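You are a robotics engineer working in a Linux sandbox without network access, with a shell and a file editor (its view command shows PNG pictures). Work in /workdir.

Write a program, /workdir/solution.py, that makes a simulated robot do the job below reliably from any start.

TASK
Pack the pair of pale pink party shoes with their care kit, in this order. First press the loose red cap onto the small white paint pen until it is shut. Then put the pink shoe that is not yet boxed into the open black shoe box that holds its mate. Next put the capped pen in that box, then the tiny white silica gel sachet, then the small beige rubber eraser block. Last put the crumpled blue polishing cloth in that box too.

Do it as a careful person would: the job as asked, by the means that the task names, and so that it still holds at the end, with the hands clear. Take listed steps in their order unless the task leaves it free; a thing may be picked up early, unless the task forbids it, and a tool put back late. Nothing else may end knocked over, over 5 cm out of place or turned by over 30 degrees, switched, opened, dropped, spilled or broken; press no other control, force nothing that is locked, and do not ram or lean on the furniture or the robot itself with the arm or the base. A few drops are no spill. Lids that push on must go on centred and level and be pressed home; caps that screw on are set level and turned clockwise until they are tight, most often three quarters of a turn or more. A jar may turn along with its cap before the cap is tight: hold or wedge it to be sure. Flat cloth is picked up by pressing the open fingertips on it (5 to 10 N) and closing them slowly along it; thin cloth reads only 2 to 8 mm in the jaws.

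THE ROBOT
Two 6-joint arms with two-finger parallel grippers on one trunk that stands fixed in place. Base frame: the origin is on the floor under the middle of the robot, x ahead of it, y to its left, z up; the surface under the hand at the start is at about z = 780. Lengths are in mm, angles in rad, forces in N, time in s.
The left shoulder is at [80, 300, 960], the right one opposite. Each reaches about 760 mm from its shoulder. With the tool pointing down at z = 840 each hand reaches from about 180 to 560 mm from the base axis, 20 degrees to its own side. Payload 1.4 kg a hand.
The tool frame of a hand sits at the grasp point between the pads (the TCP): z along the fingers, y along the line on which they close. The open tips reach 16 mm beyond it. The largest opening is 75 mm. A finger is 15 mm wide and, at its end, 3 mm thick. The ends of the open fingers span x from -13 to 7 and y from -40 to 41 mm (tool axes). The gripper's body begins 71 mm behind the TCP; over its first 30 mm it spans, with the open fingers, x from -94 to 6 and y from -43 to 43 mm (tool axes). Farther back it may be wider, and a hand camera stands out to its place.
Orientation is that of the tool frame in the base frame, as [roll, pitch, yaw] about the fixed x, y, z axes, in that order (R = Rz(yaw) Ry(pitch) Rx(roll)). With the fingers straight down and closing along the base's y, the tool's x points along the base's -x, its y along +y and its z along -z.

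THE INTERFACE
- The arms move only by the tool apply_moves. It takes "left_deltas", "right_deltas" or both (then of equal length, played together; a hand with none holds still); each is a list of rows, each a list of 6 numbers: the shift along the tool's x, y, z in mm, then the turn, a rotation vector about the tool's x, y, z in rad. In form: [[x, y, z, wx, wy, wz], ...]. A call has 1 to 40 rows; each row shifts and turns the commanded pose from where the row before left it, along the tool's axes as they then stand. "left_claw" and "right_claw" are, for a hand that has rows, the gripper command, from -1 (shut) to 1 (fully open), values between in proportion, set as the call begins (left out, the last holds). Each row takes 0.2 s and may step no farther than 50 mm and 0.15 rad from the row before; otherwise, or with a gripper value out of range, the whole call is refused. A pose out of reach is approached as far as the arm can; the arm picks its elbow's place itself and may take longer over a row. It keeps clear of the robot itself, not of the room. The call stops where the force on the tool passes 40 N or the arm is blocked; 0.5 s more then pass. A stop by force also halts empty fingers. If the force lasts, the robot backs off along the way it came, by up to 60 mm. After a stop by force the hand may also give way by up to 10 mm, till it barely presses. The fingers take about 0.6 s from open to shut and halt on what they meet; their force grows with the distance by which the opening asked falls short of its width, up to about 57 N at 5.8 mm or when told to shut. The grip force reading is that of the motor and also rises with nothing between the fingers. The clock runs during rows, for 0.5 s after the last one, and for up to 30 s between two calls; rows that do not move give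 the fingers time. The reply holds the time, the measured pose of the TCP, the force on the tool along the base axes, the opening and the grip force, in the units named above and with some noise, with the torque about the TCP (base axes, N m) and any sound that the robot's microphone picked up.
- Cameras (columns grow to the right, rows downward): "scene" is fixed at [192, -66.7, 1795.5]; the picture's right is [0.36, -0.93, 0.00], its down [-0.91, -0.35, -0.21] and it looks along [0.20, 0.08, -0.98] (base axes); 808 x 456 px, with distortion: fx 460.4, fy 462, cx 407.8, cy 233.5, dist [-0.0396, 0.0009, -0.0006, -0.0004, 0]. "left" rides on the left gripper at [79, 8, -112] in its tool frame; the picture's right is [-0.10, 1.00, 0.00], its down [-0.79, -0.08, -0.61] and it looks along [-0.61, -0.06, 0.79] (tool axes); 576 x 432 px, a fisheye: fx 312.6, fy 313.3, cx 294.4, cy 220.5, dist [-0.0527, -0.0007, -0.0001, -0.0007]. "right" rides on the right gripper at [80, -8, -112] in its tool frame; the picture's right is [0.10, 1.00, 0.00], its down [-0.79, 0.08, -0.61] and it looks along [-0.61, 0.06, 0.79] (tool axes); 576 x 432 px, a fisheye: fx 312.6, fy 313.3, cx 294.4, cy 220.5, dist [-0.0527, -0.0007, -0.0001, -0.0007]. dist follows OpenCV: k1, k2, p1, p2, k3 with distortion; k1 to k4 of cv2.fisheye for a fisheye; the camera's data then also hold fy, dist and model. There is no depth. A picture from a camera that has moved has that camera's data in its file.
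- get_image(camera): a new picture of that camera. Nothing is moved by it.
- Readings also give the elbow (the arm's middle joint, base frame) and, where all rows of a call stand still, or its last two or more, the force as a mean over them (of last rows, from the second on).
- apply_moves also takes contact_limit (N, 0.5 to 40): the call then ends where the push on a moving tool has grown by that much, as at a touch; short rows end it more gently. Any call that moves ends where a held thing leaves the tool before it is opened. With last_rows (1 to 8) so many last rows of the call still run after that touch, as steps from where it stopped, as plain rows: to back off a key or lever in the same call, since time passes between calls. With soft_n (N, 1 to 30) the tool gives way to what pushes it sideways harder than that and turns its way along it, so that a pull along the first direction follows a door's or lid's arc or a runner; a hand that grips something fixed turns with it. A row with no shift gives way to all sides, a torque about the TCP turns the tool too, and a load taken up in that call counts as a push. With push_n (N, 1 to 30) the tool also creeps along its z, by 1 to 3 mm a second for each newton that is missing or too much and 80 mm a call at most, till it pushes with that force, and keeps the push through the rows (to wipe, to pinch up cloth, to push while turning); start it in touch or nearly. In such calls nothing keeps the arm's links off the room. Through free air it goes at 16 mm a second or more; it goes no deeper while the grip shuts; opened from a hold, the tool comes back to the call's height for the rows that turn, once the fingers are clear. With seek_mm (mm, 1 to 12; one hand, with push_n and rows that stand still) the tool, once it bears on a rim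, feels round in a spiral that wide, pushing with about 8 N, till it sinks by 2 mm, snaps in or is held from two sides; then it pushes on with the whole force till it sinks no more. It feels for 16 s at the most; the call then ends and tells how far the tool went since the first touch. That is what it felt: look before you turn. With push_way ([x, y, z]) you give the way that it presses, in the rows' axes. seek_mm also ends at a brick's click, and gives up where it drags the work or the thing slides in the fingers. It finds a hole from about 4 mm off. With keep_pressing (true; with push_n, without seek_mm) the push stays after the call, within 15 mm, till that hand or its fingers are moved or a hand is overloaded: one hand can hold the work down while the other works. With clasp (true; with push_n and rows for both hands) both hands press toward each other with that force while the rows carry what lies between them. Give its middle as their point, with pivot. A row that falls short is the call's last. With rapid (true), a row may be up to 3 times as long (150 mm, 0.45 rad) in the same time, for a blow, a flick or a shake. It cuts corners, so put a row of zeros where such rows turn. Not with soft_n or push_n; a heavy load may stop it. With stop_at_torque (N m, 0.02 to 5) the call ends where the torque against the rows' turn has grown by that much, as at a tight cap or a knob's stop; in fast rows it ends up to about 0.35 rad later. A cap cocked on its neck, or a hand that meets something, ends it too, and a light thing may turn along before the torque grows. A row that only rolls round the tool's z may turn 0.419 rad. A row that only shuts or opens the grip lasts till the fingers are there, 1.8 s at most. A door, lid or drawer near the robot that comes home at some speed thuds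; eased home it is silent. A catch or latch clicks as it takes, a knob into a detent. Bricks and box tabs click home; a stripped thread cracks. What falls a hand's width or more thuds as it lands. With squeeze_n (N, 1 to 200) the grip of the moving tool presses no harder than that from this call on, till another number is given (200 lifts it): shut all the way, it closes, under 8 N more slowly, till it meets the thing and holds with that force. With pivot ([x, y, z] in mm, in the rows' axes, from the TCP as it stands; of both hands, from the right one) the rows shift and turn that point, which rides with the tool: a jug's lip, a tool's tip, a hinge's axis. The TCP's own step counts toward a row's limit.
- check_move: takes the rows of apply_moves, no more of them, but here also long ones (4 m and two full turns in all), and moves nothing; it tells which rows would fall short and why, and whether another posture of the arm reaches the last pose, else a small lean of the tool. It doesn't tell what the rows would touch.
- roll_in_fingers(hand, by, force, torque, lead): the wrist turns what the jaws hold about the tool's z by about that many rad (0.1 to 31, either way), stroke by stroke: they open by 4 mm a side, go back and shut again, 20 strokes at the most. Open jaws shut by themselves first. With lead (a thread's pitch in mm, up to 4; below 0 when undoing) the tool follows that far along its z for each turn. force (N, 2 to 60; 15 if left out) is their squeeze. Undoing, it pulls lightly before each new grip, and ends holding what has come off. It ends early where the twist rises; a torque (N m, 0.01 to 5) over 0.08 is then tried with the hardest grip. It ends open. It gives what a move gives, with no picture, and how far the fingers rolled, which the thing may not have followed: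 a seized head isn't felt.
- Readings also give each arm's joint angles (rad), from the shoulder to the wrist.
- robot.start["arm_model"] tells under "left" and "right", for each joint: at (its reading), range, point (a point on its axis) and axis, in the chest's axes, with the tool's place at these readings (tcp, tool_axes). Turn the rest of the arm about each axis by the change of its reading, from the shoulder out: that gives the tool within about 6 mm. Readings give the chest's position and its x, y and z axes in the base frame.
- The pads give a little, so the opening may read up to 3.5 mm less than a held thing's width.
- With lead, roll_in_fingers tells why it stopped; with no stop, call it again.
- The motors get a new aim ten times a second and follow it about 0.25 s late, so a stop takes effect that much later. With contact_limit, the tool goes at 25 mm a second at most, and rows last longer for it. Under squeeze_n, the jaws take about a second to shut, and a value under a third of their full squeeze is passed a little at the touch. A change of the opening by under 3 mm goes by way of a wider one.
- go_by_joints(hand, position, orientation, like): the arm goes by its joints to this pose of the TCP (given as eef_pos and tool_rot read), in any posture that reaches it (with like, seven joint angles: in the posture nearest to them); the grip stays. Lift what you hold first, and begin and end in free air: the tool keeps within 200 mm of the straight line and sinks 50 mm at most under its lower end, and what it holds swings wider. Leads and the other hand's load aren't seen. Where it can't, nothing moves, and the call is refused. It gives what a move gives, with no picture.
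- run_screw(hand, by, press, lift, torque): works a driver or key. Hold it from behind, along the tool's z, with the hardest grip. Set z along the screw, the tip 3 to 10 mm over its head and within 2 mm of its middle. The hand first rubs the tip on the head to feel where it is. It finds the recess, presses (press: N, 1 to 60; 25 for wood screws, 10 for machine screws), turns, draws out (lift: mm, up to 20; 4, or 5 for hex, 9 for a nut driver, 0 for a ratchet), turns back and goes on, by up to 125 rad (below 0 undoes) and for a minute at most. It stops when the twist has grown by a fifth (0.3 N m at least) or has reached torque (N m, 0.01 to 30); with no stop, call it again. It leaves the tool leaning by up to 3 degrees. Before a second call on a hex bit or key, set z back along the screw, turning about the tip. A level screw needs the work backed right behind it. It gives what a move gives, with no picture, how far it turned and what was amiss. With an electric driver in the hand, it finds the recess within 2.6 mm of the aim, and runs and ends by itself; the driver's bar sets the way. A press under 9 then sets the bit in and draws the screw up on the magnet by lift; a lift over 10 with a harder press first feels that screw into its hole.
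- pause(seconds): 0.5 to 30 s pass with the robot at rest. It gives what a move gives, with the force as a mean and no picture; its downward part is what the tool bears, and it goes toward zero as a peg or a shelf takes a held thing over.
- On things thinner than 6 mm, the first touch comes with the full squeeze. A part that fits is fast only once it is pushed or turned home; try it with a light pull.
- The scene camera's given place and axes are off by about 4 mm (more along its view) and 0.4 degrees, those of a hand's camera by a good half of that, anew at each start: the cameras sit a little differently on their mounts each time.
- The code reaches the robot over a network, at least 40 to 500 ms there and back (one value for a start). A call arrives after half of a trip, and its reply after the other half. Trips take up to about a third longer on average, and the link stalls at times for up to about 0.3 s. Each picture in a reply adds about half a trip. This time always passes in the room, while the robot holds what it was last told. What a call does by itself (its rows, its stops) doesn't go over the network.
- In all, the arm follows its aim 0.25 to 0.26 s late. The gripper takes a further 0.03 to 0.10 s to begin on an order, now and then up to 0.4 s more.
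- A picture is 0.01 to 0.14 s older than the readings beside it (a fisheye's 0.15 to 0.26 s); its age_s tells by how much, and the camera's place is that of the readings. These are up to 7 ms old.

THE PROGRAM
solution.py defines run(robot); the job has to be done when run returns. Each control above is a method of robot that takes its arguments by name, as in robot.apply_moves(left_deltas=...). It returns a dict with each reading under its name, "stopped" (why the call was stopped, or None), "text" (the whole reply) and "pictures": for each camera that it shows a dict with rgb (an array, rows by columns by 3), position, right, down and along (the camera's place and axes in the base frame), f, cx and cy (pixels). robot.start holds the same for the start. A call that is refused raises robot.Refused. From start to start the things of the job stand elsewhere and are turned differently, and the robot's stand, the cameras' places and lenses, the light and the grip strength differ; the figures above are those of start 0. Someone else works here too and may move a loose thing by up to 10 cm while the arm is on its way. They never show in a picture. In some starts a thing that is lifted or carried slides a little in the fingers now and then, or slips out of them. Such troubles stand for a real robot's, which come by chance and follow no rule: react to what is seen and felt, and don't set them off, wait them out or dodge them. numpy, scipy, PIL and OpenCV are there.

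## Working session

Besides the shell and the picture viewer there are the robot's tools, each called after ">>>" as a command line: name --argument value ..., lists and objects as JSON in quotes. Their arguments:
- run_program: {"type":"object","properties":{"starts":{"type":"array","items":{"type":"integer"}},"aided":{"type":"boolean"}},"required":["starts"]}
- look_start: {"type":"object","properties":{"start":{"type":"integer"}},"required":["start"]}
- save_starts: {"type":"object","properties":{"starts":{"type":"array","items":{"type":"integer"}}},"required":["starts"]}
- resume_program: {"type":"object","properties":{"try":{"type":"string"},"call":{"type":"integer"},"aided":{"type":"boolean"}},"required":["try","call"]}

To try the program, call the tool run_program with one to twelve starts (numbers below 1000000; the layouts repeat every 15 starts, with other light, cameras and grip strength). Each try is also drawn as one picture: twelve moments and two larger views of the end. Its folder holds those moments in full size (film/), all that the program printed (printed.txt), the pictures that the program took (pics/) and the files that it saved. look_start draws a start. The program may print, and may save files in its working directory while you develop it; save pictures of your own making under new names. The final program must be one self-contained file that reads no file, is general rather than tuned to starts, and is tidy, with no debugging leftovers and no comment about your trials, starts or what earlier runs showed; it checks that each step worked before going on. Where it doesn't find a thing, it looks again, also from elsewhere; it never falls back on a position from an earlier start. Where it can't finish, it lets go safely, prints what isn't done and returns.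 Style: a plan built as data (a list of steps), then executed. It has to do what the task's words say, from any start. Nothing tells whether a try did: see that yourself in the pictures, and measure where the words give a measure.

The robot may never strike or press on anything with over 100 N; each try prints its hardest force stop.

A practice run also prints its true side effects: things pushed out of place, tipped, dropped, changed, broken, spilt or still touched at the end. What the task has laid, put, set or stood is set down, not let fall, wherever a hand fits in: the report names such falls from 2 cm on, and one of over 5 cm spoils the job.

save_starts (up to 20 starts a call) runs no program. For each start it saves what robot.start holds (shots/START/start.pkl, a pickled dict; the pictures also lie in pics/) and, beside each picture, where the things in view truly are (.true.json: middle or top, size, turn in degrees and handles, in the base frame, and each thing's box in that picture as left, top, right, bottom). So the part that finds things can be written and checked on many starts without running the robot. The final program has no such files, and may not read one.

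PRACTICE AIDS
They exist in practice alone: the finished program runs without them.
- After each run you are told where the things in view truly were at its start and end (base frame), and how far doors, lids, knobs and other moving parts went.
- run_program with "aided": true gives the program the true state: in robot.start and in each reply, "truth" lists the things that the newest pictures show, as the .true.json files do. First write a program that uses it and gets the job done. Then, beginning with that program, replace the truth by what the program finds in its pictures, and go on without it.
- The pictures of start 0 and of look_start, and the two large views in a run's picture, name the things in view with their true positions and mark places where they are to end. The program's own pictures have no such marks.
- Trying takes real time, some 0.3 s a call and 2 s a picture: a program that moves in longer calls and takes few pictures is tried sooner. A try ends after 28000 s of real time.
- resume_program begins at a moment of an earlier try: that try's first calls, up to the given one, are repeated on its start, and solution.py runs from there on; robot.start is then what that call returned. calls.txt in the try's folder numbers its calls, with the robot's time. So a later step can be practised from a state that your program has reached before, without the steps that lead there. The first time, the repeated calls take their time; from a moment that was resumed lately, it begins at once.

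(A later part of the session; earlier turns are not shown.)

```bash
cd /workdir; cat src/d_arm.py src/e_hand.py src/f_plan.py
```

```text
# ---------------------------------------------------------------- the arms

def finger_corners(opening, sign):
    """The corners of one wedge-shaped finger, in the tool frame."""
    sections = ((TIP, -9, 3), (-14, -24, 8), (-50, -43, 25), (-70, -55, 26))  # z, rear x, thickness
    return np.array([(x, sign * (opening / 2 + y), z)
                     for z, rear, thickness in sections for x in (rear, 6) for y in (0, thickness)])


def hand_parts(opening):
    """The convex pieces of a hand that its own camera sees."""
    return [finger_corners(opening, 1), finger_corners(opening, -1),
            block((-60, 12), np.linspace(-1, 1, 5) * max(opening / 2 + 27, 46), (-66, -150))]


def hand_points(opening):
    """Points close together on the underside of a hand with its camera, in the tool frame."""
    parts = [block(np.linspace(-94, 6, 9), np.linspace(-43, 43, 8), (-71,)),
             block((-88, -44, 0), (-38, 0, 38), (-105, -150, -190)),
             block(np.linspace(45, 102, 5), np.linspace(-25, 25, 5), (-94, -132))]
    for sign in (1, -1):
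        corners = finger_corners(opening, sign)
        edges = np.vstack(np.linspace(corners[:-4], corners[4:], 4))
        parts += [edges, (edges[1::4] + edges[3::4]) / 2]
    return np.vstack(parts)


class Chain:
    """The kinematics of one arm's six moving joints."""

    JOINTS = [0, 1, 3, 4, 5, 6]
    STIFFNESS = np.array([80.0, 80, 80, 10, 10, 10])  # N m per rad

    def __init__(self, start, side):
        model = start["arm_model"][side]
        chest, origin = np.array(start["chest axes"]).T, np.array(start["chest position"])
        self.rest = np.array(model["at"])[self.JOINTS]
        self.low, self.high = np.array(model["range"])[self.JOINTS].T
        self.low[2] = max(self.low[2], 0.3)  # the elbow stays up, short of the stretched arm
        self.points = np.array(model["point"])[self.JOINTS] @ chest.T + origin
        self.axes = np.array([unit(chest @ axis) for axis in np.array(model["axis"])[self.JOINTS]])
        self.tool = Frame(chest @ model["tcp"] + origin,
                          Rotation.from_matrix(chest @ np.array(model["tool_axes"]).T).as_matrix())

    def links(self, angles):
        """The tool's frame, and the point and axis of each joint."""
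        rotation, shift, points, axes = np.eye(3), np.zeros(3), [], []
        for point, axis, change in zip(self.points, self.axes, angles - self.rest):
            points.append(rotation @ point + shift)
            axes.append(rotation @ axis)
            step = turn(axes[-1] * change)
            rotation, shift = step @ rotation, step @ (shift - points[-1]) + points[-1]
        return Frame(shift, rotation) @ self.tool, np.array(points), np.array(axes)

    def frame(self, angles):
        return self.links(angles)[0]

    def solve(self, goal):
        """The joint angles for a frame of the tool, or None where it is out of reach."""
        angles = self.rest
        last = np.inf
        for round_ in range(30):
            tool, points, axes = self.links(angles)
            swing = cv2.Rodrigues(goal.rotation @ tool.rotation.T)[0].ravel()
            error = np.r_[goal.position - tool.position, 200 * swing]
            size = np.linalg.norm(error)
            if size < 0.05:
                return angles
            if round_ > 5 and size > 0.97 * last:
                break
            last = size
            jacobian = np.vstack([np.cross(axes, tool.position - points).T, 200 * axes.T])
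            step = np.linalg.solve(jacobian.T @ jacobian + 25 * np.eye(6), jacobian.T @ error)
            angles = np.clip(angles + step * min(1, 0.6 / abs(step).max()), self.low, self.high)
        return None

    def reaches(self, goal, margin=0.08):
        """Whether the tool gets there with the joints that far from their limits."""
        angles = self.solve(goal)
        if angles is None or angles[3] > 1.0 + 0.45 * angles[2]:  # the straighter the arm, the less its wrist bends
            return False
        return np.minimum(angles - self.low, self.high - angles).min() >= margin

    def pushing(self, angles, force, point):
        """The frame to command so that the soft joints, staying at these angles, exert the force."""
        _, points, axes = self.links(angles)
        return self.frame(angles + np.cross(axes, point - points) @ force / 1000 / self.STIFFNESS)


def drive(paths, **options):
    """Play paths of equal length together, given for each hand as frames of its readings."""
    hands = list(paths)
    for first in range(0, len(paths[hands[0]]), 40):
        rows = {f"{hand.side}_deltas": hand.rows(paths[hand][first:first + 40]) for hand in hands}
        try:
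            reply = hands[0].robot.apply_moves(**rows, **options)
        except hands[0].robot.Refused as refusal:
            raise Trouble(f"a move was refused: {refusal}")
        hands[0].readings.update(reply)
        for hand in hands:
            hand.aim = paths[hand][first:first + 40][-1]
        if reply["stopped"]:
            for hand in hands:
                hand.aim, hand.adrift = hand.reading, True
            raise Trouble(f"a move was stopped: {reply['stopped']}")
    return reply


@dataclass
class Load:
    """What a hand holds: the thing's frame in the tool frame, and the grasp that took it."""
    thing: "Thing"
    grip: "Grip"
    frame: Frame
    taken_at: Frame


class Hand:
    """An arm with its gripper and camera. Its frames are true ones, but for reading and aim."""

    CRUISE = 945.0  # the grasp point's height for travel, over the box and the heels in it
    SHAKE = np.array([0.014, 0.016, 0.016, 0.02, 0.02, 0.02])  # beyond the joints' friction
    FIRST_DOUBT = np.array([8, 8, 6, 0.05, 0.05, 0.05])
    LATER_DOUBT = np.array([4, 4, 3, 0.02, 0.02, 0.02])

    def __init__(self, robot, side, readings):
        self.robot, self.side, self.chain = robot, side, Chain(robot.start, side)
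        self.readings = readings  # the latest, shared by both hands
        self.sign = 1 if side == "left" else -1
        self.shoulder = self.chain.points[0]
        self.error, self.doubt = np.zeros(6), self.FIRST_DOUBT  # shift, then turn about the wrist's axes
        self.load = None
        self.aim, self.adrift = self.reading, False

    @property
    def reading(self):
        return Frame(np.array(self.readings[f"{self.side}_eef_pos"], float),
                     Rotation.from_euler("xyz", self.readings[f"{self.side}_tool_rot"]).as_matrix())

    @property
    def angles(self):
        return np.array(self.readings[f"{self.side}_joint angles"])[Chain.JOINTS]

    @property
    def width(self):
        return self.readings[f"{self.side}_gripper_width"]

    def offset(self, frame, error):
        along = frame.rotation[:, 2]
        level = unit(np.cross(UP, frame.position - 185 * along - self.shoulder))
        swing = error[3:] @ [level, unit(np.cross(level, along)), along]
        return frame.turned(swing, frame.position).shifted(error[:3])

    def as_read(self, frame):
        return self.offset(frame, -self.error)

    @property
    def frame(self):
        return self.offset(self.reading, self.error)

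    @property
    def goal(self):
        return self.offset(self.aim, self.error)

    def reaches(self, frame, margin=0.08):
        return self.chain.reaches(self.as_read(frame), margin)

    def rows(self, frames):
        steps = [last.inverse @ frame for last, frame in zip([self.aim] + frames, frames)]
        return [np.r_[step.position, turn_vector(step.rotation)].tolist() for step in steps]

    def follow(self, frames, opening=None, **options):
        if opening is not None:
            options[f"{self.side}_claw"] = float(np.clip(opening / 37.5 - 1, -1, 1))
        frames = [self.aim] + [self.as_read(frame) for frame in frames]
        drive({self: [row for pair in zip(frames, frames[1:]) for row in straight(*pair, 49)]}, **options)

    def move(self, goal, step=30, **options):
        self.follow(straight(self.goal, goal, step) + [goal], **options)

    def overhead(self, frame, height):
        """The frame raised to a height; drawn in and leaned as far as the arm's reach asks."""
        raised = frame.shifted(max(height - frame.position[2], 0) * UP)
        inward = unit(at_height(self.shoulder - frame.position, 0))
        for excess in range(0, 130, 8):
            leaned = raised.turned(np.cross(UP, inward) * max(excess - 16, 0) / 150, raised.position)
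            if self.reaches(leaned.shifted(excess * inward), 0.04):
                return leaned.shifted(excess * inward)
        raise Trouble(f"the {self.side} hand cannot get above its goal")

    def route(self, goal, height=CRUISE):
        """The way up, across by the joints and down."""
        first, last = self.overhead(self.goal, height), self.overhead(goal, height)
        start, end = (self.chain.solve(self.as_read(frame)) for frame in (first, last))
        frames = straight(self.goal, first)
        count = int((abs(end - start) / [0.07, 0.08, 0.1, 0.1, 0.1, 0.1]).max()) + 1
        for part in np.arange(1, count) / count:
            frame = self.offset(self.chain.frame(start + part * (end - start)), self.error)
            frames += straight(frames[-1], frame.shifted(max(height - frame.position[2], 0) * UP), 45)
        return frames + straight(frames[-1], last, 45) + straight(last, goal)

    def shaken(self, frame, size):
        """The frame with the joints turned by a share of their shake."""
        angles = self.chain.solve(self.as_read(frame))
        return frame if angles is None else self.offset(self.chain.frame(angles + size * self.SHAKE), self.error)

    def settling(self, frame, size=1.0, fade=0.75):
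        """A fading shake, which frees the joints of their friction and leaves them at the frame."""
        count = int(np.log(0.14) / np.log(fade)) + 1
        return [self.shaken(frame, size * (-fade) ** index) for index in range(count)] + [frame]

    def travel(self, goal, height=CRUISE, **options):
        self.follow(self.route(goal, height) + [goal], **options)

    def place(self, goal, size=1.0, fade=0.75, **options):
        """Go straight to a frame and settle there."""
        self.follow(straight(self.goal, goal, 20) + self.settling(goal, size, fade), **options)

    def sink(self, stages, leeway):
        """Go down by stages (frame, height over it). False where the hand is held up higher than the leeway."""
        for frame, height in stages:
            self.move(frame.shifted(height * UP), step=7)
            if self.frame.position[2] > frame.position[2] + max(height + 6, leeway):
                return False
        return True

    def touch_down(self, goal):
        """Lower the hand to a frame, and on till it sinks no more."""
        self.move(goal.shifted(-3 * UP), step=5)
        for _ in range(4):
            before = self.frame.position[2]
            self.move(self.goal.shifted(-6 * UP), step=4)
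            if before - self.frame.position[2] < 2.5:
                break

    def set_fingers(self, opening, rows=4, **options):
        self.follow([self.goal] * rows, opening, **options)

    def anchor(self):
        """Make sure of the commanded frame, which a stop leaves unknown."""
        orientation = Rotation.from_matrix(self.aim.rotation).as_euler("xyz")
        with contextlib.suppress(self.robot.Refused):
            reply = self.robot.go_by_joints(hand=self.side, position=self.aim.position.tolist(),
                                            orientation=orientation.tolist(),
                                            like=list(self.readings[f"{self.side}_joint angles"]))
            self.readings.update(reply)
            self.adrift = bool(reply["stopped"])
            if self.adrift:
                self.aim = self.reading

    def holds(self):
        """Whether the fingers still have their load; a lost one is forgotten."""
        if self.load and not self.load.grip.width[0] <= self.width <= self.load.grip.width[1]:
            self.load = None
        return self.load is not None

    def look(self):
        picture = self.robot.get_image(camera=self.side)["pictures"][self.side]
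        hidden = [self.reading.to_base(part) for part in hand_parts(self.width)]
        return View(picture, hidden).carried(self.reading, self.frame)

    def calibrate(self, box):
        """Learn the hand's error from the box's rim. False where too little of that is seen in its place."""
        view, frame, reading, error = self.look(), self.frame, self.reading, self.error
        view.grey  # worked out once, for all the carried copies

        def seen_with(error):
            return view.carried(frame, self.offset(reading, error))

        for reach in (30, 20, 10, 6, 6):
            points, pixels, normals = find_rim(seen_with(error), box, reach)
            if len(points) < 25:
                return False
            fit = least_squares(lambda error: np.r_[((seen_with(error).pixels(points) - pixels) * normals).sum(1),
                                                    2 * (error - self.error) / self.doubt],
                                error, loss="cauchy", f_scale=max(reach / 6, 1.5), x_scale=self.doubt)
            error = fit.x
        if (abs(fit.fun[:-6]) < 1.5).sum() < 25 or (abs(error - self.error) > 3 * self.doubt).any():
            return False
        self.error, self.doubt = error, self.LATER_DOUBT
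        return True


# ---------------------------------------------------------------- the things

@dataclass(frozen=True)
class Grip:
    """One way to take a thing."""
    turn: float  # degrees of the hand's yaw against the thing's
    lean: float  # degrees
    width: tuple  # what the fingers read with the thing between them
    cost: float = 0.0
    back: float = 0.0  # how far the hand stands back to see all of the thing
    play: float = 24.0  # how much wider the fingers open

    @property
    def opening(self):
        return min(self.width[1] + self.play, 75)


@dataclass(frozen=True, eq=False)
class Thing:
    name: str
    shape: object
    solid: list  # stations (along, half width, height)
    grips: list
    spot: tuple = (0, 0, 0)  # the point of it that comes between the fingers
    pad: tuple = (0, 0, 10)  # and where, in the tool frame
    flat: bool = True  # the fingertips go down till they touch the table
    looks: tuple = (70, 30)  # heights over the grasp at which the hand looks
    carry: float = Hand.CRUISE
    room: float = 12.0  # the least distance of the grasp point from the box's walls

    def grasp(self, pose, grip):
        rotation = pointing_down(pose.yaw + np.radians(grip.turn), grip.lean)
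        position = pose.to_base(self.spot) - rotation @ self.pad
        tips = (finger_corners(0, 1) @ rotation.T)[:, 2].min()
        return Frame(at_height(position, max(position[2], TABLE + pose.rise - tips)), rotation)


def grips(turns, leans, width, cost=0.0):
    """Grips at all these turns and leans, wide open or less so; the first lean is the best."""
    return [Grip(turn_, lean, width, cost + 0.25 * (abs(lean - leans[0]) + 24 - play), play=play)
            for turn_, lean, play in product(turns, leans, (24, 12))]


LEANS = (14, 6, 22, 30, 38)
SHOE_SOLID = [(-124, 18, 114), (-105, 30, 98), (-85, 32, 82), (-50, 32, 52), (-20, 32, 33),
              (5, 36, 22), (25, 37, 36), (45, 35, 44), (90, 19, 32), (124, 3, 16)]

OPEN_PEN = Thing("pen", PEN, [(-46, 7, 13), (46, 7, 13)], grips([180], (0, 10), (8, 15)))
CAP = Thing("cap", STANDING_CAP, oblong(14, 14, 32),
            [Grip(turn_, 25, (9, 17), abs(turn_ - 80) / 10) for turn_ in range(-20, 101, 20)],
            spot=(0, 0, 26.5), pad=(-2, 0, 8), flat=False, looks=(70, 26))
LOOSE_SHOE = Thing("shoe", SHOE, SHOE_SOLID,
                   [Grip(0, 10, (46, 69)), Grip(0, 20, (46, 69), 5), Grip(180, 28, (46, 69), back=120)],
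                   spot=(-72, 3, 60), pad=(0, 0, 0), flat=False, looks=(105,), carry=985)
SHUT_PEN = Thing("capped pen", CAPPED_PEN, [(-46, 7, 13), (57, 7, 14)], grips([0, 180], LEANS, (8, 15)),
                 spot=(4, 0, 0))
GEL_SACHET = Thing("sachet", SACHET, oblong(46, 23, 4),
                   grips([0, 180], LEANS, (15, 27)) + grips([90, 270], LEANS, (36, 50), 10), pad=(1, 0, 15))
RUBBER = Thing("eraser", ERASER, oblong(56, 40, 16),
               grips([0, 180], LEANS, (34, 45)) + grips([90, 270], LEANS, (50, 61), 6), pad=(0, 0, 8))
BLUE_CLOTH = Thing("cloth", CLOTH, oblong(40, 40, 20), grips([0, 15, -15, 30], (20, 26, 32, 37, 41, 45), (0.8, 45)),
                   pad=(0, 0, 12), looks=(70,), carry=1030, room=70)


# ---------------------------------------------------------------- the room to move in

class Terrain:
    """A map of the known things' heights, and of where unknown things stand."""

    CELL, CENTRE, REACH = 4, np.array([450.0, 0.0]), 640
    CLUTTER_TOP = 960.0

    def __init__(self, view, box, solids):
        self.plane = grid(self.CENTRE, self.REACH, self.CELL, TABLE)
        outside = (abs(box.from_base(self.plane)[..., :2]) - BOX_INNER).max(-1)
        self.heights = np.select([outside < -1, outside < 8], [BOX_FLOOR + 4, BOX_RIM], TABLE).astype(np.float32)
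        for frame, stations in solids:
            points = frame.to_base(band(stations, 2))
            np.maximum.at(self.heights.ravel(), self.cells(points), points[:, 2])
        beyond_rim = (abs(box.from_base(view.cast(self.plane, BOX_RIM))[..., :2]) - BOX_INNER).max(-1)
        covered = ((view.sample(view.covered - view.blue, self.plane) > 0.5)
                   & (np.minimum(outside, beyond_rim) > 14) & (self.plane[..., 0] > box.x - 100))
        self.clutter = cv2.blur(cv2.morphologyEx(covered.astype(np.float32), cv2.MORPH_OPEN, self.disc(28)), (7, 7))

    def disc(self, radius):
        return cv2.getStructuringElement(cv2.MORPH_ELLIPSE, (2 * (radius // self.CELL) + 1,) * 2)

    def steps(self, offsets):
        """Offsets as steps in the flattened map."""
        return np.rint(offsets[..., :2] / self.CELL).astype(int) @ [len(self.plane), 1]

    def cells(self, points):
        return self.steps(points - self.plane[0, 0])

    def widened(self, margin):
        return cv2.dilate(self.heights, self.disc(margin)).ravel()

    def hidden_share(self, camera, points):
        """How much of the points the known things hide from a camera."""
        rays = np.linspace(points, np.broadcast_to(camera, points.shape), 40)[3:]
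        return (self.heights.ravel()[self.cells(rays)] > rays[..., 2]).any(0).mean()

    def choose_grip(self, hand, thing, pose, tried):
        """The grip within reach that keeps the hand farthest from everything else, and the thing in its sight."""
        maps, options = (self.widened(4), self.widened(12)), []
        for grip in thing.grips:
            grasp = thing.grasp(pose, grip)
            hover = grasp.shifted(thing.looks[-1] * UP)
            if not (hand.reaches(grasp) and hand.reaches(hover)):
                continue
            points = grasp.to_base(hand_points(grip.opening))
            cells, z = self.cells(points), points[:, 2]
            sunk = [max((heights[cells] - z).max(), 0) for heights in maps]
            risk = (self.clutter.ravel()[cells] * np.maximum(self.CLUTTER_TOP - z, 0)).mean()
            hidden = self.hidden_share(hover.to_base(CAMERA), pose.to_base(band(thing.solid, 6)))
            doubt = 40 * hidden + 8 * tried.count((thing, grip.turn))
            options.append((grip.cost + 2 * sunk[0] + 0.4 * sunk[1] + 3 * risk + doubt, len(options), grip))
        if not options:
            raise Trouble(f"the {thing.name} is out of the {hand.side} hand's reach")
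        return min(options)[2]

    def choose_spot(self, hand, box):
        """The tool's frame within reach at which its load comes to rest low in the box, with the least fall."""
        load = hand.load
        half = BOX_INNER - load.thing.room
        spots = box.to_base(block(*(np.linspace(-h, h, int(h / 3) + 1) for h in half), (0,)))
        cells, radii = self.cells(spots), np.linalg.norm((spots - hand.shoulder)[:, :2], axis=1)
        underside = load.frame.to_base(band(load.thing.solid, 5) * [1, 1, 0])
        points = hand_points(hand.width + 10)
        tips, body = np.vstack([points[points[:, 2] > -20], underside]), points[points[:, 2] <= -20]
        near, wide, wider = self.widened(4), self.widened(8), self.widened(16)

        def resting(heights, offsets):
            offsets = offsets[offsets[:, 2] < 125].astype(np.float32)
            return (heights[cells[:, None] + self.steps(offsets)] - offsets[:, 2]).max(1)

        heading = np.arctan2(box.y - hand.shoulder[1], box.x - hand.shoulder[0])
        options, queue = [], []
        for yaw, tilt, bank in product(np.radians(range(-105, 106, 15)), (0, -12, 12, 24), (0, -15, 15)):
            rotation = pointing_down(heading + yaw, load.grip.lean + tilt, bank)
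            heights = np.maximum(resting(near, tips @ rotation.T), resting(wide, body @ rotation.T))
            at_worst = np.maximum(heights, resting(wider, body @ rotation.T))
            fall = at_worst - resting(self.heights.ravel(), underside @ rotation.T)
            costs = heights + 0.8 * fall + 0.3 * np.hypot(tilt, bank) + 1.5 * abs(yaw) + 0.02 * radii
            heapq.heappush(queue, (costs.min(), len(options)))
            options.append((rotation, heights, costs))
        while queue[0][0] < np.inf:
            index = queue[0][1]
            rotation, heights, costs = options[index]
            best = costs.argmin()
            frame = Frame(at_height(spots[best], heights[best]), rotation)
            if hand.reaches(frame) and hand.reaches(Frame(at_height(spots[best], BOX_RIM + 45), rotation), 0.05):
                return frame
            costs[radii > radii[best] - 8] = np.inf
            heapq.heapreplace(queue, (costs.min(), index))
        raise Trouble(f"the box is out of the {hand.side} hand's reach")
```

```bash
cd /workdir; cat src/g_cap.py src/h_job.py
```

```text
# ---------------------------------------------------------------- capping

class Capping:
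    """Joins the pen in the left hand and the cap in the right one, in the air between the arms."""

    MEETING = np.array([330.0, 155.0, 912.0])
    WAY = np.array([0.0, -0.8, 0.6])  # the pen points this way
    PEN_SPIN, CAP_SPIN = np.radians([-8, -97])  # about that, so that the cameras look across each other
    PUSH, RUB, ROUNDS = 3.0, 4.0, 7  # N along the pen and across it, and rounds of rubbing, to find the neck

    def __init__(self, left, right):
        self.left, self.right = left, right
        self.nib, self.pen_way = left.load.frame.to_base([46, 0, 6.2]), left.load.frame.rotation[:, 0]
        self.mouth, self.cap_way = right.load.frame.position, right.load.frame.rotation[:, 2]
        self.shift, self.bend = np.zeros(3), np.zeros(3)  # where the cameras see the cap, against the readings
        self.chance, self.stroke = np.random.default_rng(0), 0.0

    def holding(self, point, way, spin, gap):
        """The tool frame that brings a held point, and the way through it, onto the meeting line."""
        closing = turn(self.WAY * spin) @ unit(np.cross(self.WAY, UP))
        rotation = Rotation.align_vectors([self.WAY, closing], [way, [0, 1, 0]])[0].as_matrix()
        return Frame(self.MEETING + gap * self.WAY - rotation @ point, rotation)

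    def lines(self):
        """The nib's tip, the pen's way, the cap's mouth and the way into it, by the readings."""
        left, right = self.left.frame, self.right.frame
        return (left.to_base(self.nib), left.rotation @ self.pen_way,
                right.to_base(self.mouth), right.rotation @ self.cap_way)

    def gauge(self, reach):
        """Measure with both hand cameras how the cap lies against the pen. False where one is not seen."""
        views = self.left.look(), self.right.look()
        nib, way, mouth, into = self.lines()
        pens = [find_nib(views[0], nib, way, 14), find_nib(views[1], nib - self.shift, way, reach)]
        caps = [find_mouth(views[0], mouth + self.shift, into, reach), find_mouth(views[1], mouth, into, 12)]
        if None in pens + caps:
            return False
        rays = caps[0][0] - views[0].position, pens[1][0] - views[1].position  # each to what the other hand holds
        sides = [unit(np.cross(way, ray)) for ray in rays]
        lengthwise = unit(np.cross(rays[0], sides[0]))
        apart, bent = np.moveaxis(np.array(caps) - pens, 1, 0)
        offset = np.linalg.solve(sides + [lengthwise], np.r_[(apart * sides).sum(1), apart[0] @ lengthwise])
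        bend = np.linalg.solve(sides + [way], np.r_[(bent * sides).sum(1), 0])
        self.nib = self.left.frame.inverse.to_base(pens[0][0])
        self.pen_way = pens[0][1] @ self.left.frame.rotation
        self.shift = offset - (mouth - pens[0][0])
        if offset @ way < 18:  # from farther off, too little of the cap is in the picture
            self.bend = bend - (into - pens[0][1])
        return True

    def misfit(self):
        """The gap from the nib to the mouth, the cap's sideways offset, and its turn out of line."""
        nib, way, mouth, into = self.lines()
        offset = mouth + self.shift - nib
        return offset @ way, offset - (offset @ way) * way, np.cross(way, into + self.bend)

    def meet(self):
        """Bring the cap ever nearer to the pen, till the left camera sees it too."""
        pen = self.holding(self.nib, self.pen_way, self.PEN_SPIN, 0)
        self.left.travel(pen)
        self.left.place(pen)
        self.right.travel(self.holding(self.mouth, self.cap_way, self.CAP_SPIN, 90))
        for gap in (32, 19, 6, -7):
            self.right.move(self.holding(self.mouth, self.cap_way, self.CAP_SPIN, gap), step=10)
            if self.gauge(34):
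                return
        raise Trouble("the cameras do not see both the nib and the cap")

    def mended(self, gap):
        """The right hand's goal, changed by what the cap lacks to stand in line that far ahead of the nib."""
        _, way, mouth, _ = self.lines()
        now, aside, swing = self.misfit()
        return self.right.goal.turned(-swing, mouth).shifted((gap - now) * way - aside)

    def line_up(self, goal):
        """Creep up till the cap arrives in line, each time by the same way so that the joints trail alike."""
        for _ in range(6):
            back = goal.shifted(13 * self.lines()[1])
            self.right.follow(straight(self.right.goal, back, 10) + self.right.settling(back)
                              + straight(back, goal, 3.5) + [goal])
            if not (self.gauge(9) or self.gauge(30)):
                raise Trouble("the cameras lost sight of the nib or the cap")
            gap, aside, swing = self.misfit()
            if gap < 8 and np.linalg.norm(aside) < 1.3 and np.linalg.norm(swing) < 0.06:
                break
            goal = self.mended(4.5)

    def bear(self, postures, forces):
        """Let the arms, from these postures, bear against each other; the forces are those on the cap."""
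        mouth = self.lines()[2]
        return drive({hand: [hand.chain.pushing(angles, hand.sign * force, mouth) for force in forces]
                      for hand, angles in postures.items()})

    def rubbing(self, push, strokes):
        """Forces that keep up a push while they rub to and fro across it, each stroke in a new direction."""
        ends = [push]
        for _ in range(strokes):
            self.stroke += np.pi + self.chance.uniform(-0.9, 0.9)
            ends.append(push + self.RUB * turn(unit(push) * self.stroke) @ unit(np.cross(push, UP)))
        return [force for pair in zip(ends, ends[1:] + [push]) for force in np.linspace(*pair, 4)[1:]]

    def slide_on(self):
        """Put the cap over the nib and rub it to and fro till the pen's neck slips in. False where it does not."""
        way = self.lines()[1]
        self.right.move(self.right.goal.shifted(-(self.misfit()[0] + 9) * way), step=2.5)
        postures = {hand: hand.chain.solve(hand.aim) for hand in (self.left, self.right)}
        push = self.PUSH * way
        self.bear(postures, [push / 2, push])
        for _ in range(self.ROUNDS):
            gap, aside, _ = self.misfit()
            if np.linalg.norm(aside) > 6.5:
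                break
            if gap < -16:
                return True
            self.bear(postures, self.rubbing(push, 4))
        self.bear(postures, [push / 2, 0 * push])
        return False

    def press(self):
        """Press the two together with both arms, then ease off. True where the cap snapped home."""
        way, postures = self.lines()[1], {hand: hand.angles for hand in (self.left, self.right)}
        force, snapped = 3, False
        for harder, strokes in ((16, 0), (26, 0), (29, 4), (34, 4)):
            forces = np.outer(np.r_[np.arange(force, harder, 1.5), [harder] * 3], way)
            heard = self.bear(postures, [*forces, *self.rubbing(harder * way, strokes)])["text"]
            force, snapped = harder, "snap" in heard or "click" in heard
            if snapped:
                break
        self.bear(postures, np.outer(np.r_[np.arange(force, 0, -3), 0, 0], way))
        return snapped

    def part(self):
        """Draw the right hand back along the pen."""
        self.right.move(self.right.frame.shifted(60 * self.lines()[1]), step=10)

    def join(self):
        """True where the pen is shut; the cap is then left on it."""
        try:
            self.meet()
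            goal = self.mended(6)
            for _ in range(4):
                self.line_up(goal)
                goal = self.right.goal
                if self.slide_on() and self.press():
                    self.right.load = None
                    self.right.set_fingers(45)
                    return True
            return False
        finally:
            self.part()


# ---------------------------------------------------------------- the job

class Job:
    """What is known of the table, and what the hands can do on it."""

    TABLE_MIDDLE = np.array([500.0, 0.0])

    def __init__(self, robot):
        self.robot = robot
        readings = dict(robot.start)
        self.left, self.right = self.hands = Hand(robot, "left", readings), Hand(robot, "right", readings)
        self.loose = [OPEN_PEN, CAP, LOOSE_SHOE, GEL_SACHET, RUBBER, BLUE_CLOTH]
        self.places = {}  # of the loose things, as last seen
        self.box, self.scene, self.first_scene = None, None, None
        self.shoes = []  # in the box, as poses in its frame
        self.laid = []  # all else that a hand would meet in the box: (frame in the box's, solid)
        self.tried = []  # (thing, turn) of the grips so far
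        self.let_go = set()  # things that left the fingers over the box

    # ---- looking

    def park(self, hand):
        """Take the hand out of the way and out of the scene camera's view."""
        rest = Frame(np.array([280, 400 * hand.sign, 1010.0]), pointing_down(0.4 * hand.sign))
        if np.linalg.norm(hand.goal.position - rest.position) > 30:
            hand.travel(rest, hand.load.thing.carry if hand.load else Hand.CRUISE)

    def in_box(self, points, margin=0.0):
        return (abs(self.box.from_base(points)[..., :2]) < BOX_INNER + margin).all(-1)

    def search(self, view, thing):
        """Where a thing lies on the table outside the box, in a picture."""
        reach = 800 if thing is BLUE_CLOTH else 620

        def allowed(points):
            radii = [np.linalg.norm((points - hand.shoulder)[..., :2], axis=-1) for hand in self.hands]
            free = (np.minimum(*radii) < reach) & ~self.in_box(points, 10)
            if thing in self.let_go:  # it can only have come out to where the table looks different
                free &= ~self.in_box(view.cast(points, BOX_RIM), 6)
                free &= self.scene.sample(self.scene.changed_from(self.first_scene), points) > 0.5
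            return free

        return thing.shape.search(view, self.TABLE_MIDDLE, 440, allowed)

    def boxed_shoes(self):
        yaws = self.box.yaw + np.radians([end + turn_ for end in (0, 180) for turn_ in range(-16, 17, 8)])
        lanes = (self.box.to_base([0, side * 38, 0])[:2] for side in (1, -1))
        found = [BOXED_SHOE.search(self.scene, lane, 20, yaws=yaws) for lane in lanes]
        found = sorted((pose for pose in found if pose), key=lambda pose: -pose.score)
        if len(found) == 2 and found[0].distance(found[1]) < 45:
            found.pop()
        return [Pose(*self.box.from_base(pose.frame.position)[:2], pose.yaw - self.box.yaw) for pose in found]

    def survey(self):
        """Park the hands and see with the scene camera where everything is."""
        for hand in self.hands:
            self.park(hand)
        self.scene = View(self.robot.get_image(camera="scene")["pictures"]["scene"])
        box = BOX.search(self.scene, self.TABLE_MIDDLE, 300)
        if box is None:
            raise Trouble("the shoe box is not seen")
        self.box, self.first_scene = box, self.first_scene or self.scene
        if self.let_go <= {LOOSE_SHOE}:  # later the shoes are partly covered
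            shoes = self.boxed_shoes()
            if len(shoes) == 2 or not self.let_go:
                self.shoes = shoes
            if len(shoes) == 2 and self.let_go:
                self.loose = [thing for thing in self.loose if thing is not LOOSE_SHOE]
        held = [hand.load.thing for hand in self.hands if hand.holds()]
        self.places = {thing: self.search(self.scene, thing) for thing in self.loose if thing not in held}

    def lookout(self, hand, height=955, ahead=-55, aside=165):
        """A frame beside the box from which the hand sees its rim and the table."""
        return hand.overhead(Frame(self.box.to_base([ahead, aside * hand.sign, 0]), DOWN), height)

    def sight_box(self, hand):
        """Calibrate the hand on the box's rim."""
        height = hand.load.thing.carry if hand.load else 955
        for ahead, aside in ((-55, 165), (-100, 110)):
            frame = self.lookout(hand, height, ahead, aside)
            hand.travel(frame, height)
            if hand.calibrate(self.box):
                return
        raise Trouble(f"the {hand.side} hand does not see the box where it was")

    def locate(self, thing):
        """Where a loose thing lies. What the scene camera misses, the hands look for."""
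        for hand, (ahead, aside) in product(self.hands, ((-55, 165), (-130, 260), (40, 260))):
            if self.places.get(thing) is None and not hand.load:
                hand.travel(self.lookout(hand, 1000, ahead, aside), opening=75)
                self.places[thing] = self.search(hand.look(), thing)
                self.park(hand)
        if self.places.get(thing) is None:
            raise Trouble(f"the {thing.name} is not found")
        return self.places[thing]

    def terrain(self, without=None):
        boxed = [(Frame(at_height(pose.xy, BOX_FLOOR + 3 - TABLE), yawed(pose.yaw)), SHOE_SOLID) for pose in self.shoes]
        solids = [(self.box.frame @ frame, solid) for frame, solid in boxed + self.laid]
        solids += [(pose.frame, thing.solid) for thing, pose in self.places.items() if pose and thing is not without]
        return Terrain(self.scene, self.box, solids)

    # ---- handling

    def pick(self, hand, thing):
        pose = self.locate(thing)
        grip = self.terrain(thing).choose_grip(hand, thing, pose, self.tried)
        self.tried.append((thing, grip.turn))
        if hand.doubt is Hand.FIRST_DOUBT:
            self.sight_box(hand)
        for height in thing.looks:
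            grasp = thing.grasp(pose, grip)
            back = grip.back * unit(at_height(grasp.rotation[:, 0], 0))
            hover = hand.overhead(grasp.shifted(back), grasp.position[2] + height)
            if height == thing.looks[0]:
                hand.travel(hover, opening=75)
            hand.place(hover)
            pose = thing.shape.confirm(hand.look(), pose)
            if pose is None:
                raise Trouble(f"the {thing.name} is not where it was seen")
        grasp = thing.grasp(pose, grip)
        if grip.back:
            hand.move(hand.overhead(grasp, hover.position[2]))
        hand.place(grasp.shifted(12 * UP if thing.flat else 0), 0.8, opening=grip.opening)
        if thing.flat:
            hand.touch_down(grasp.shifted(3 * UP))
        if hand.frame.position[2] > grasp.position[2] + (20 if thing.flat else 9):
            raise Trouble(f"the fingers met something above the {thing.name}")
        held = hand.frame.inverse @ pose.frame
        hand.set_fingers(0, 8, squeeze_n=20)
        hand.set_fingers(0, 2, squeeze_n=200)
        hand.load = Load(thing, grip, held.shifted([0, -held.to_base(thing.spot)[1], 0]), grasp)
        self.places[thing] = None
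        self.check_load(hand, thing)
        hand.move(hand.overhead(grasp, grasp.position[2] + 35), step=10)
        self.check_load(hand, thing)

    @staticmethod
    def check_load(hand, thing):
        if not hand.holds():
            raise Trouble(f"the {thing.name} is not in the fingers, which read {hand.width} mm")

    def release(self, hand):
        """Open the fingers just enough, and draw them straight up."""
        thing, hand.load = hand.load.thing, None
        if self.in_box(hand.frame.position):
            self.let_go.add(thing)
        hand.set_fingers(hand.width + (35 if thing is BLUE_CLOTH else 10), 5)
        hand.move(hand.overhead(hand.goal, hand.frame.position[2] + 45), step=8)

    def put_back(self, hand):
        """Set the load down where it was taken."""
        thing, grasp = hand.load.thing, hand.load.taken_at
        hand.travel(grasp.shifted(20 * UP), thing.carry)
        hand.move(grasp.shifted(-3 * UP), step=5)
        self.release(hand)

    def recover(self):
        """After trouble: free the fingers, rise, and make sure of the commanded frames."""
        for hand in self.hands:
            had = hand.load
            if had and not hand.holds() and self.in_box(hand.frame.position):
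                self.let_go.add(had.thing)
            if not hand.load:
                hand.set_fingers(hand.width + 12)
        for hand in reversed(self.hands):
            hand.move(hand.overhead(hand.goal, hand.load.thing.carry if hand.load else Hand.CRUISE), step=15)
            self.park(hand)
            if hand.adrift:
                hand.anchor()

    def give_up(self):
        """Set down what the hands hold, and take them away."""
        with contextlib.suppress(Trouble):
            self.recover()
        for hand in reversed(self.hands):
            with contextlib.suppress(Trouble):
                if hand.holds():
                    self.put_back(hand)
                self.park(hand)

    # ---- the steps

    def cap_pen(self, thing):
        if not self.right.load:
            self.pick(self.right, CAP)
            self.right.travel(Frame(Capping.MEETING + [0, -230, 90], pointing_down(0.9, 25)))
        if not self.left.load:
            self.pick(self.left, OPEN_PEN)
        if not Capping(self.left, self.right).join():
            raise Trouble("the cap did not go on")
        self.loose = [thing] + [other for other in self.loose if other not in (OPEN_PEN, CAP)]
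        self.park(self.right)
        self.put_back(self.left)

    def is_capped(self, thing):
        return thing in self.loose

    def take(self, thing):
        """The hand that holds the thing, having picked it up if need be."""
        for hand in self.hands:
            if hand.load and hand.load.thing is thing:
                return hand
            if hand.load:
                self.put_back(hand)
                self.survey()
        pose = self.locate(thing)
        hand = min(self.hands, key=lambda hand: np.linalg.norm(pose.xy - hand.shoulder[:2]))
        self.pick(hand, thing)
        return hand

    def pack_shoe(self, thing):
        if len(self.shoes) != 1:
            raise Trouble("the shoe in the box is not seen")
        hand, mate = self.take(thing), self.shoes[0]
        side, facing = -np.sign(mate.y), 1 if hand.load.grip.turn == 0 else -1
        alongside = facing * np.cos(mate.yaw) > 0
        lane = (mate.y + side * (38 + BOX_INNER[1])) / 2 - side * (6 if alongside else 4)
        resting = Pose(4, lane, np.pi if facing < 0 else 0)
        goal = (self.box.frame @ Frame(at_height(resting.xy, BOX_FLOOR - TABLE), yawed(resting.yaw))
                @ hand.load.frame.inverse)
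        self.sight_box(hand)
        # The wide front of the shoe passes the rim turned toward the middle of the box.
        for degrees in (5, 9, 1) if alongside else (3, 7, -1):
            inward = goal.turned(-side * facing * np.radians(degrees) * UP, goal.position)
            hand.travel(hand.overhead(inward, thing.carry), thing.carry)
            hand.calibrate(self.box)
            hand.place(inward.shifted(105 * UP))
            if hand.sink(((inward, 80), (inward, 60), (inward, 40), (goal, 20), (goal, 0)), 28):
                self.check_load(hand, thing)
                self.shoes.append(resting)
                return self.release(hand)
        raise Trouble("the shoe caught on its way into the box")

    def is_shoe_boxed(self, thing):
        return self.is_boxed(thing) and len(self.shoes) == 2

    def pack(self, thing):
        hand = self.take(thing)
        self.sight_box(hand)
        for leeway in (12, 16, 22):
            goal = self.terrain().choose_spot(hand, self.box)
            hand.travel(hand.overhead(goal, thing.carry), thing.carry)
            hand.calibrate(self.box)
            hand.place(hand.overhead(goal, max(BOX_RIM + 45, goal.position[2] + 20)))
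            hand.place(goal.shifted(18 * UP), 0.7)
            self.check_load(hand, thing)
            hand.touch_down(goal)
            # Whether the thing stays or the hand was held up, the place is taken.
            self.laid.append((self.box.frame.inverse @ hand.frame @ hand.load.frame, thing.solid))
            if hand.frame.position[2] < goal.position[2] + leeway:
                return self.release(hand)
        raise Trouble(f"the {thing.name} met something high in the box")

    def is_boxed(self, thing):
        """Whether the thing was let go over the box and is nowhere on the table."""
        if self.places.get(thing) is not None:
            self.let_go.discard(thing)
        return thing in self.let_go


@dataclass(frozen=True)
class Step:
    words: str
    action: object
    check: object
    thing: Thing


PLAN = [
    Step("press the cap onto the pen", Job.cap_pen, Job.is_capped, SHUT_PEN),
    Step("put the shoe into the box", Job.pack_shoe, Job.is_shoe_boxed, LOOSE_SHOE),
    Step("put the pen into the box", Job.pack, Job.is_boxed, SHUT_PEN),
    Step("put the sachet into the box", Job.pack, Job.is_boxed, GEL_SACHET),
    Step("put the eraser into the box", Job.pack, Job.is_boxed, RUBBER),
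    Step("put the cloth into the box", Job.pack, Job.is_boxed, BLUE_CLOTH),
]
TRIES = 5


def carry_out(job, step):
    """Try a step until the survey after it shows it done."""
    troubled = job.box is None
    for _ in range(2 * TRIES):
        try:
            if troubled:
                job.recover()
            else:
                step.action(job, step.thing)
            job.survey()
            troubled = False
            if step.check(job, step.thing):
                return True
        except Trouble as trouble:
            print(f"{step.words}: {trouble}")
            troubled = True
    return False


def run(robot):
    job = Job(robot)
    for number, step in enumerate(PLAN):
        if not carry_out(job, step):
            job.give_up()
            print("Not done:", "; ".join(step.words for step in PLAN[number:]))
            return
        print("Done:", step.words)
```

```bash
cd /workdir; cat devtail.py mock.py; cat lg.sh sm.py off.py; ls runs | tail -30
```

```text
# ======== development logging
np.set_printoptions(precision=1, suppress=True, linewidth=220)
import time as _time; _T0 = _time.time()
_LOG = open('log.txt', 'w', buffering=1); _S = dict(t=0, n=0, truth={}, pic='')
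def log(*a): print('%4d %5.1f' % (_S['n'], _S['t']), *a, file=_LOG)
_NAMES = {'paint pen': 'pen', 'pen cap': 'cap', 'right party shoe': 'shoe', 'left party shoe': 'mate', 'silica gel sachet': 'sachet', 'crepe eraser': 'eraser', 'polishing cloth': 'cloth', 'open shoe box': 'box'}
class _Proxy:
    def __init__(s, r): s.r = r; s.start = r.start; s.Refused = r.Refused; s.note(r.start)
    def note(s, r):
        _S['t'] = r.get('t', _S['t'])
        for t in r.get('truth', []):
            k = _NAMES.get(t['name'])
            if k:
                v = np.array(list(t.get('centre', t.get('top'))) + [t.get('yaw', 0), t.get('tilt', 0)], float); o = _S['truth'].get(k)
                if o is None or abs(v - o).max() > 2.5: _S['truth'][k] = v; log('      T', k, v.astype(int), (np.array(t['corners']).astype(int).tolist(), t.get('top_z')) if k == 'cloth' else '')
    def __getattr__(s, name):
        def call(**a):
            if _time.time() - _T0 > 4300: log('WATCHDOG'); raise RuntimeError('watchdog')
            r = getattr(s.r, name)(**a); _S['n'] += 1; s.note(r)
            ex = [l for l in r['text'].split('\n') if l and not l.strip().startswith(('left', 'right', 'chest', 't:', 'truth', 'stops so'))]
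            if r['stopped'] or (ex and name != 'get_image'): log('   !!', name, r['stopped'], str(ex)[:400])
            return r
        return call
def _ang(R): return Rotation.from_matrix(R @ DOWN.T).as_euler('ZYX', degrees=True) * [1, -1, 1]
def _fp(p): return None if p is None else '(%.0f %.0f %.0fd s%.2f)' % (p.x, p.y, np.degrees(p.yaw), p.score)
def _wrap(cls, name, say):
    f = getattr(cls, name)
    def g(*a, **k):
        r = f(*a, **k); log(name, *say(r, *a, **k)); return r
    setattr(cls, name, g)
def _hs(h): return (h.side[0], h.frame.position, 'lag', h.reading.position - h.aim.position, np.degrees(turn_vector(h.reading.rotation @ h.aim.rotation.T)), 'w', h.width)
_wrap(Hand, 'move', lambda r, h, *a, **k: _hs(h)); _wrap(Hand, 'place', lambda r, h, *a, **k: _hs(h)); _wrap(Hand, 'set_fingers', lambda r, h, *a, **k: _hs(h))
_wrap(Hand, 'sink', lambda r, h, *a: (r,)); _wrap(Hand, 'touch_down', lambda r, h, g: ('above goal %.1f' % (h.frame.position[2] - g.position[2]),)); _wrap(Hand, 'travel', lambda r, h, *a, **k: _hs(h))
_wrap(Hand, 'calibrate', lambda r, h, b: (h.side[0], r, h.frame.position, h.error[:3], np.degrees(h.error[3:])))
_wrap(Shape, 'confirm', lambda r, s, v, p: (_fp(p), '->', _fp(r)))
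_wrap(Job, 'survey', lambda r, j: (_fp(j.box), [_fp(p) for p in j.shoes], {t.name: _fp(p) for t, p in j.places.items()}))
_wrap(Terrain, 'choose_grip', lambda g, s, h, t, p, *a: (t.name, h.side, g))
_wrap(Terrain, 'choose_spot', lambda f, s, h, b: (b.from_base(f.position), _ang(f.rotation)))
def _mf(c): g, a, s = c.misfit(); return 'gap %.1f aside %.1f swing %.1f' % (g, np.linalg.norm(a), np.degrees(np.linalg.norm(s))), 'shift', c.shift, 'nib', c.nib
_wrap(Capping, 'gauge', lambda r, c, *a: (r, *_mf(c))); _wrap(Capping, 'bear', lambda r, c, *a: (*_mf(c)[:1], 'F', np.linalg.norm([r['left_force'], r['right_force']], axis=1))); _wrap(Capping, 'slide_on', lambda r, c: (r, *_mf(c))); _wrap(Capping, 'press', lambda r, c: (r, *_mf(c)))
_release = Job.release
def _rel(j, h):
    if DEVLOOK: h.look()
    log('release', h.load.thing.name, (h.frame @ h.load.frame).position); _release(j, h)
    if DEVLOOK: h.look()
Job.release = _rel
_print = print
def print(*a, **k):
    _print(*a, **k)
    if 'file' not in k: log('>>', *a)
import pickle
_vinit = View.__init__
def _vi(s, picture, hidden=()): _vinit(s, picture, hidden); s._raw = picture
View.__init__ = _vi
def _named(): return {k: v for k, v in globals().items() if isinstance(v, (Thing, Shape))} | {'FD': Hand.FIRST_DOUBT}
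def _save(job):
    ids = {id(v): k for k, v in _named().items()}
    class P(pickle.Pickler):
        def persistent_id(s, o):
            if isinstance(o, _Proxy): return 'robot'
            if isinstance(o, View): return ('view', o._raw)
            if isinstance(o, (Job, Hand, Chain, Frame, Pose, Load, Grip)): return ('obj', type(o).__name__, id(o), None if id(o) in seen else seen.add(id(o)) or vars(o))
            return ids.get(id(o))
    seen = set(); job.left.readings.pop('pictures', None)
    with open('ck%03d.pkl' % _S['n'], 'wb') as f: P(f).dump(job)
def _load(path, robot):
    objs = {}
    class U(pickle.Unpickler):
        def persistent_load(s, p):
            if p == 'robot': return robot
            if isinstance(p, str): return _named()[p]
            if p[0] == 'view': return View(p[1])
            o = objs.setdefault(p[2], object.__new__(globals()[p[1]]))
            if p[3] is not None: vars(o).update(p[3])
            return o
    return U(open(path, 'rb')).load()
for _name in ('survey', 'pick'):
    def _ck(f):
        def g(j, *a): f(j, *a); _save(j)
        return g
    setattr(Job, _name, _ck(getattr(Job, _name)))
_run = run
DEVLOOK, STEPS, RESUME, EXPERIMENT = False, None, None, None
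def run(robot):
    try:
        if STEPS is None and EXPERIMENT is None: return _run(_Proxy(robot))
        robot = _Proxy(robot)
        if RESUME: _S['n'] = RESUME[1]
        job = _load('/workdir/runs/%s/ck%03d.pkl' % RESUME, robot) if RESUME else Job(robot)
        if EXPERIMENT: EXPERIMENT(job)
        for i in STEPS or []: print('Done:' if carry_out(job, PLAN[i]) else 'FAILED:', PLAN[i].words)
    except Exception:
        import traceback; log(traceback.format_exc()); raise
import lib, sys, time
from lib import *; from geo import load
np.set_printoptions(precision=1,suppress=True,linewidth=200)
class Mock:
    class Refused(Exception): pass
    def __init__(s,n):
        s.start=load(n); s.ch={k:Chain(s.start,k) for k in('left','right')}; s.t=0; s.calls=0; s.pics=0
        s.fr={k:Frame(np.array(s.start[k+'_eef_pos']),Rotation.from_euler('xyz',s.start[k+'_tool_rot']).as_matrix()) for k in s.ch}; s.w={'left':75,'right':75}; s.next=0
    def reply(s):
        r=dict(stopped=None,text='heard: snap',pictures=s.start['pictures']); s.calls+=1
        for k,f in s.fr.items():
            q=s.ch[k].solve(f); q=np.zeros(6) if q is None else q
            r[k+'_eef_pos']=f.position; r[k+'_tool_rot']=Rotation.from_matrix(f.rotation).as_euler('xyz'); r[k+'_joint angles']=np.insert(q,2,0); r[k+'_gripper_width']=s.w[k]
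        return r
    def apply_moves(s,**a):
        for k in s.ch:
            rows=a.get(k+'_deltas',[]); assert len(rows)<=40
            for r in rows:
                r=np.array(r); assert np.linalg.norm(r[:3])<=50 and np.linalg.norm(r[3:])<=.15,r
                s.fr[k]=s.fr[k]@Frame(r[:3],turn(r[3:]))
                if s.ch[k].solve(s.fr[k]) is None: print('   unreachable',k,s.fr[k].position)
            if k+'_claw' in a: s.w[k]=s.next if a[k+'_claw']==-1 else (a[k+'_claw']+1)*37.5
        s.t+=.7+.2*max(len(a.get(k+'_deltas',[])) for k in s.ch); return s.reply()
    def pause(s,seconds): s.t+=seconds; return s.reply()
    def get_image(s,camera): s.pics+=1; s.t+=.4; return s.reply()
    def go_by_joints(s,**a): return s.reply()
def ang(R):
    e=Rotation.from_matrix(R@DOWN.T).as_euler('ZYX',degrees=True); return e*[1,-1,1]
Shape.confirm=lambda s,v,p:p; BluePatch.confirm=staticmethod(lambda v,p:p)
def cal(s,b): s.doubt=Hand.LATER_DOUBT; s.robot.pics+=1; return True
Hand.calibrate=cal
def jn(s):
    s.left.travel(s.holding(s.nib,s.pen_way,s.PEN_SPIN,0)); s.right.travel(s.holding(s.mouth,s.cap_way,s.CAP_SPIN,90)); s.right.move(s.holding(s.mouth,s.cap_way,s.CAP_SPIN,-20))
    for h in(s.left,s.right):
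        if not h.reaches(h.goal): print('   CAPPING unreachable',h.side,h.angles)
    s.right.load=None; s.part(); return True
Capping.join=jn
Hand.touch_down=lambda s,g:s.move(g)
cg=Terrain.choose_grip
def cg2(s,h,t,p,tr):
    g=cg(s,h,t,p,tr); h.robot.next=np.mean(g.width); f=t.grasp(p,g); print('  grip',t.name,h.side,f.position,ang(f.rotation),'w',g.width); return g
Terrain.choose_grip=cg2
cs=Terrain.choose_spot
def cs2(s,h,b):
    t=time.time(); f=cs(s,h,b); print('       spot',b.from_base(f.position),ang(f.rotation),'%.1fs'%(time.time()-t)); return f
Terrain.choose_spot=cs2
sv=Job.survey
def sv2(s):
    sv(s)
    if SHUT_PEN in s.loose: s.places[SHUT_PEN]=Job.search(s,s.scene,OPEN_PEN)
    for t in s.let_go: s.places[t]=None
Job.survey=sv2
rl=Job.release
def rl2(s,h):
    if h.load.thing is LOOSE_SHOE:
        f=h.frame@h.load.frame; s.mockshoe=Pose(*f.position[:2],np.arctan2(*f.rotation[1::-1,0])); print('       shoe',s.box.from_base(f.position),np.degrees(s.mockshoe.yaw).round())
    rl(s,h)
Job.release=rl2
lib.print=lambda *a:None if a[0]=='Done:' else print(*a)
for n in map(int,sys.argv[1:]):
    print('start',n); m=Mock(n); t=time.time(); run(m); print('  time %.0f calls %d pics %d cpu %.0f'%(m.t,m.calls,m.pics,time.time()-t))
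#!/bin/bash
# lg.sh run from to [grep -v pattern]
awk -v a=$2 -v b=$3 '$1+0>=a && $1+0<=b' runs/$1/log.txt | grep -v "${4:-set_fingers}" | sed -e 's/  */ /g' -e 's/\[ /[/g' -e 's/ \]/]/g' -e 's/Grip(turn=/G(/' -e 's/, cost=.*//' | cut -c1-${5:-170}
import sys,re
for r in sys.argv[1:]:
    L=[re.sub(r' +',' ',l).replace('[ ','[').replace(' ]',']').strip() for l in open(f'runs/{r}/log.txt')]
    print('==',r); T={}; spot=''; pend=None; last=''
    for l in L:
        w=l.split(' ')
        if len(w)<3: continue
        if w[2]=='T': T[w[3]]=l.split('[')[1].split(']')[0]
        elif w[2]=='choose_spot': spot=l.split('choose_spot')[1]
        elif w[2]=='move': last=l.split('move')[1].split('] [')[0]+']'
        elif w[2]=='release':
            k='pen' if 'pen' in l else w[3]; pend=(k,f'{w[0]} {k}{spot} |{last} | {T.get(k)}'); spot=''
        elif w[2]=='survey' and pend: print(pend[1],'->',T.get(pend[0])); pend=None
        elif w[2]=='>>' and w[3]!='Done:' or (w[2]=='!!' and 'snap' not in l and 'stops so' not in l): print('   ',l[:200])
"""offline helpers: load a checkpoint of a run"""
import pickle, lib; from lib import *; from mont import mont; from geo import loadpic
np.set_printoptions(precision=1,suppress=True,linewidth=200)
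def ck(run,n):
    objs={}; named={k:v for k,v in vars(lib).items() if isinstance(v,(Thing,Shape))}|{'FD':Hand.FIRST_DOUBT}
    class U(pickle.Unpickler):
        def find_class(s,m,n): return getattr(lib,n) if hasattr(lib,n) and 'numpy' not in m else super().find_class(m,n)
        def persistent_load(s,p):
            if p=='robot': return None
            if isinstance(p,str): return named[p]
            if p[0]=='view': return View(p[1])
            o=objs.setdefault(p[2],object.__new__(getattr(lib,p[1])))
            if p[3] is not None: vars(o).update(p[3])
            return o
    return U(open(f'runs/{run}/ck{n:03d}.pkl','rb')).load()
def options(job,hand,thing):
    s=job.terrain(thing); pose=job.places[thing]; maps=(s.widened(4),s.widened(12))
    for grip in thing.grips:
        grasp=thing.grasp(pose,grip); ok=hand.reaches(grasp),hand.reaches(grasp.shifted(thing.looks[-1]*UP))
        if not any(ok): continue
        p=grasp.to_base(hand_points(grip.opening)); c,z=s.cells(p),p[:,2]
        print(grip.turn,grip.lean,ok,'cost',grip.cost,'sunk',np.array([max((h[c]-z).max(),0) for h in maps]),'risk %.1f'%(s.clutter.ravel()[c]*np.maximum(s.CLUTTER_TOP-z,0)).mean())
    return s
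020_start16
020_start17
020_start18
020_start21
020_start8
020_start9
021_start22
021_start23
021_start24
021_start25
021_start26
021_start27
021_start28
021_start29
021_start30
021_start31
021_start32
021_start36
022_start33
022_start34
022_start35
022_start37
022_start38
022_start39
022_start40
022_start41
022_start42
022_start43
022_start44
022_start47
```

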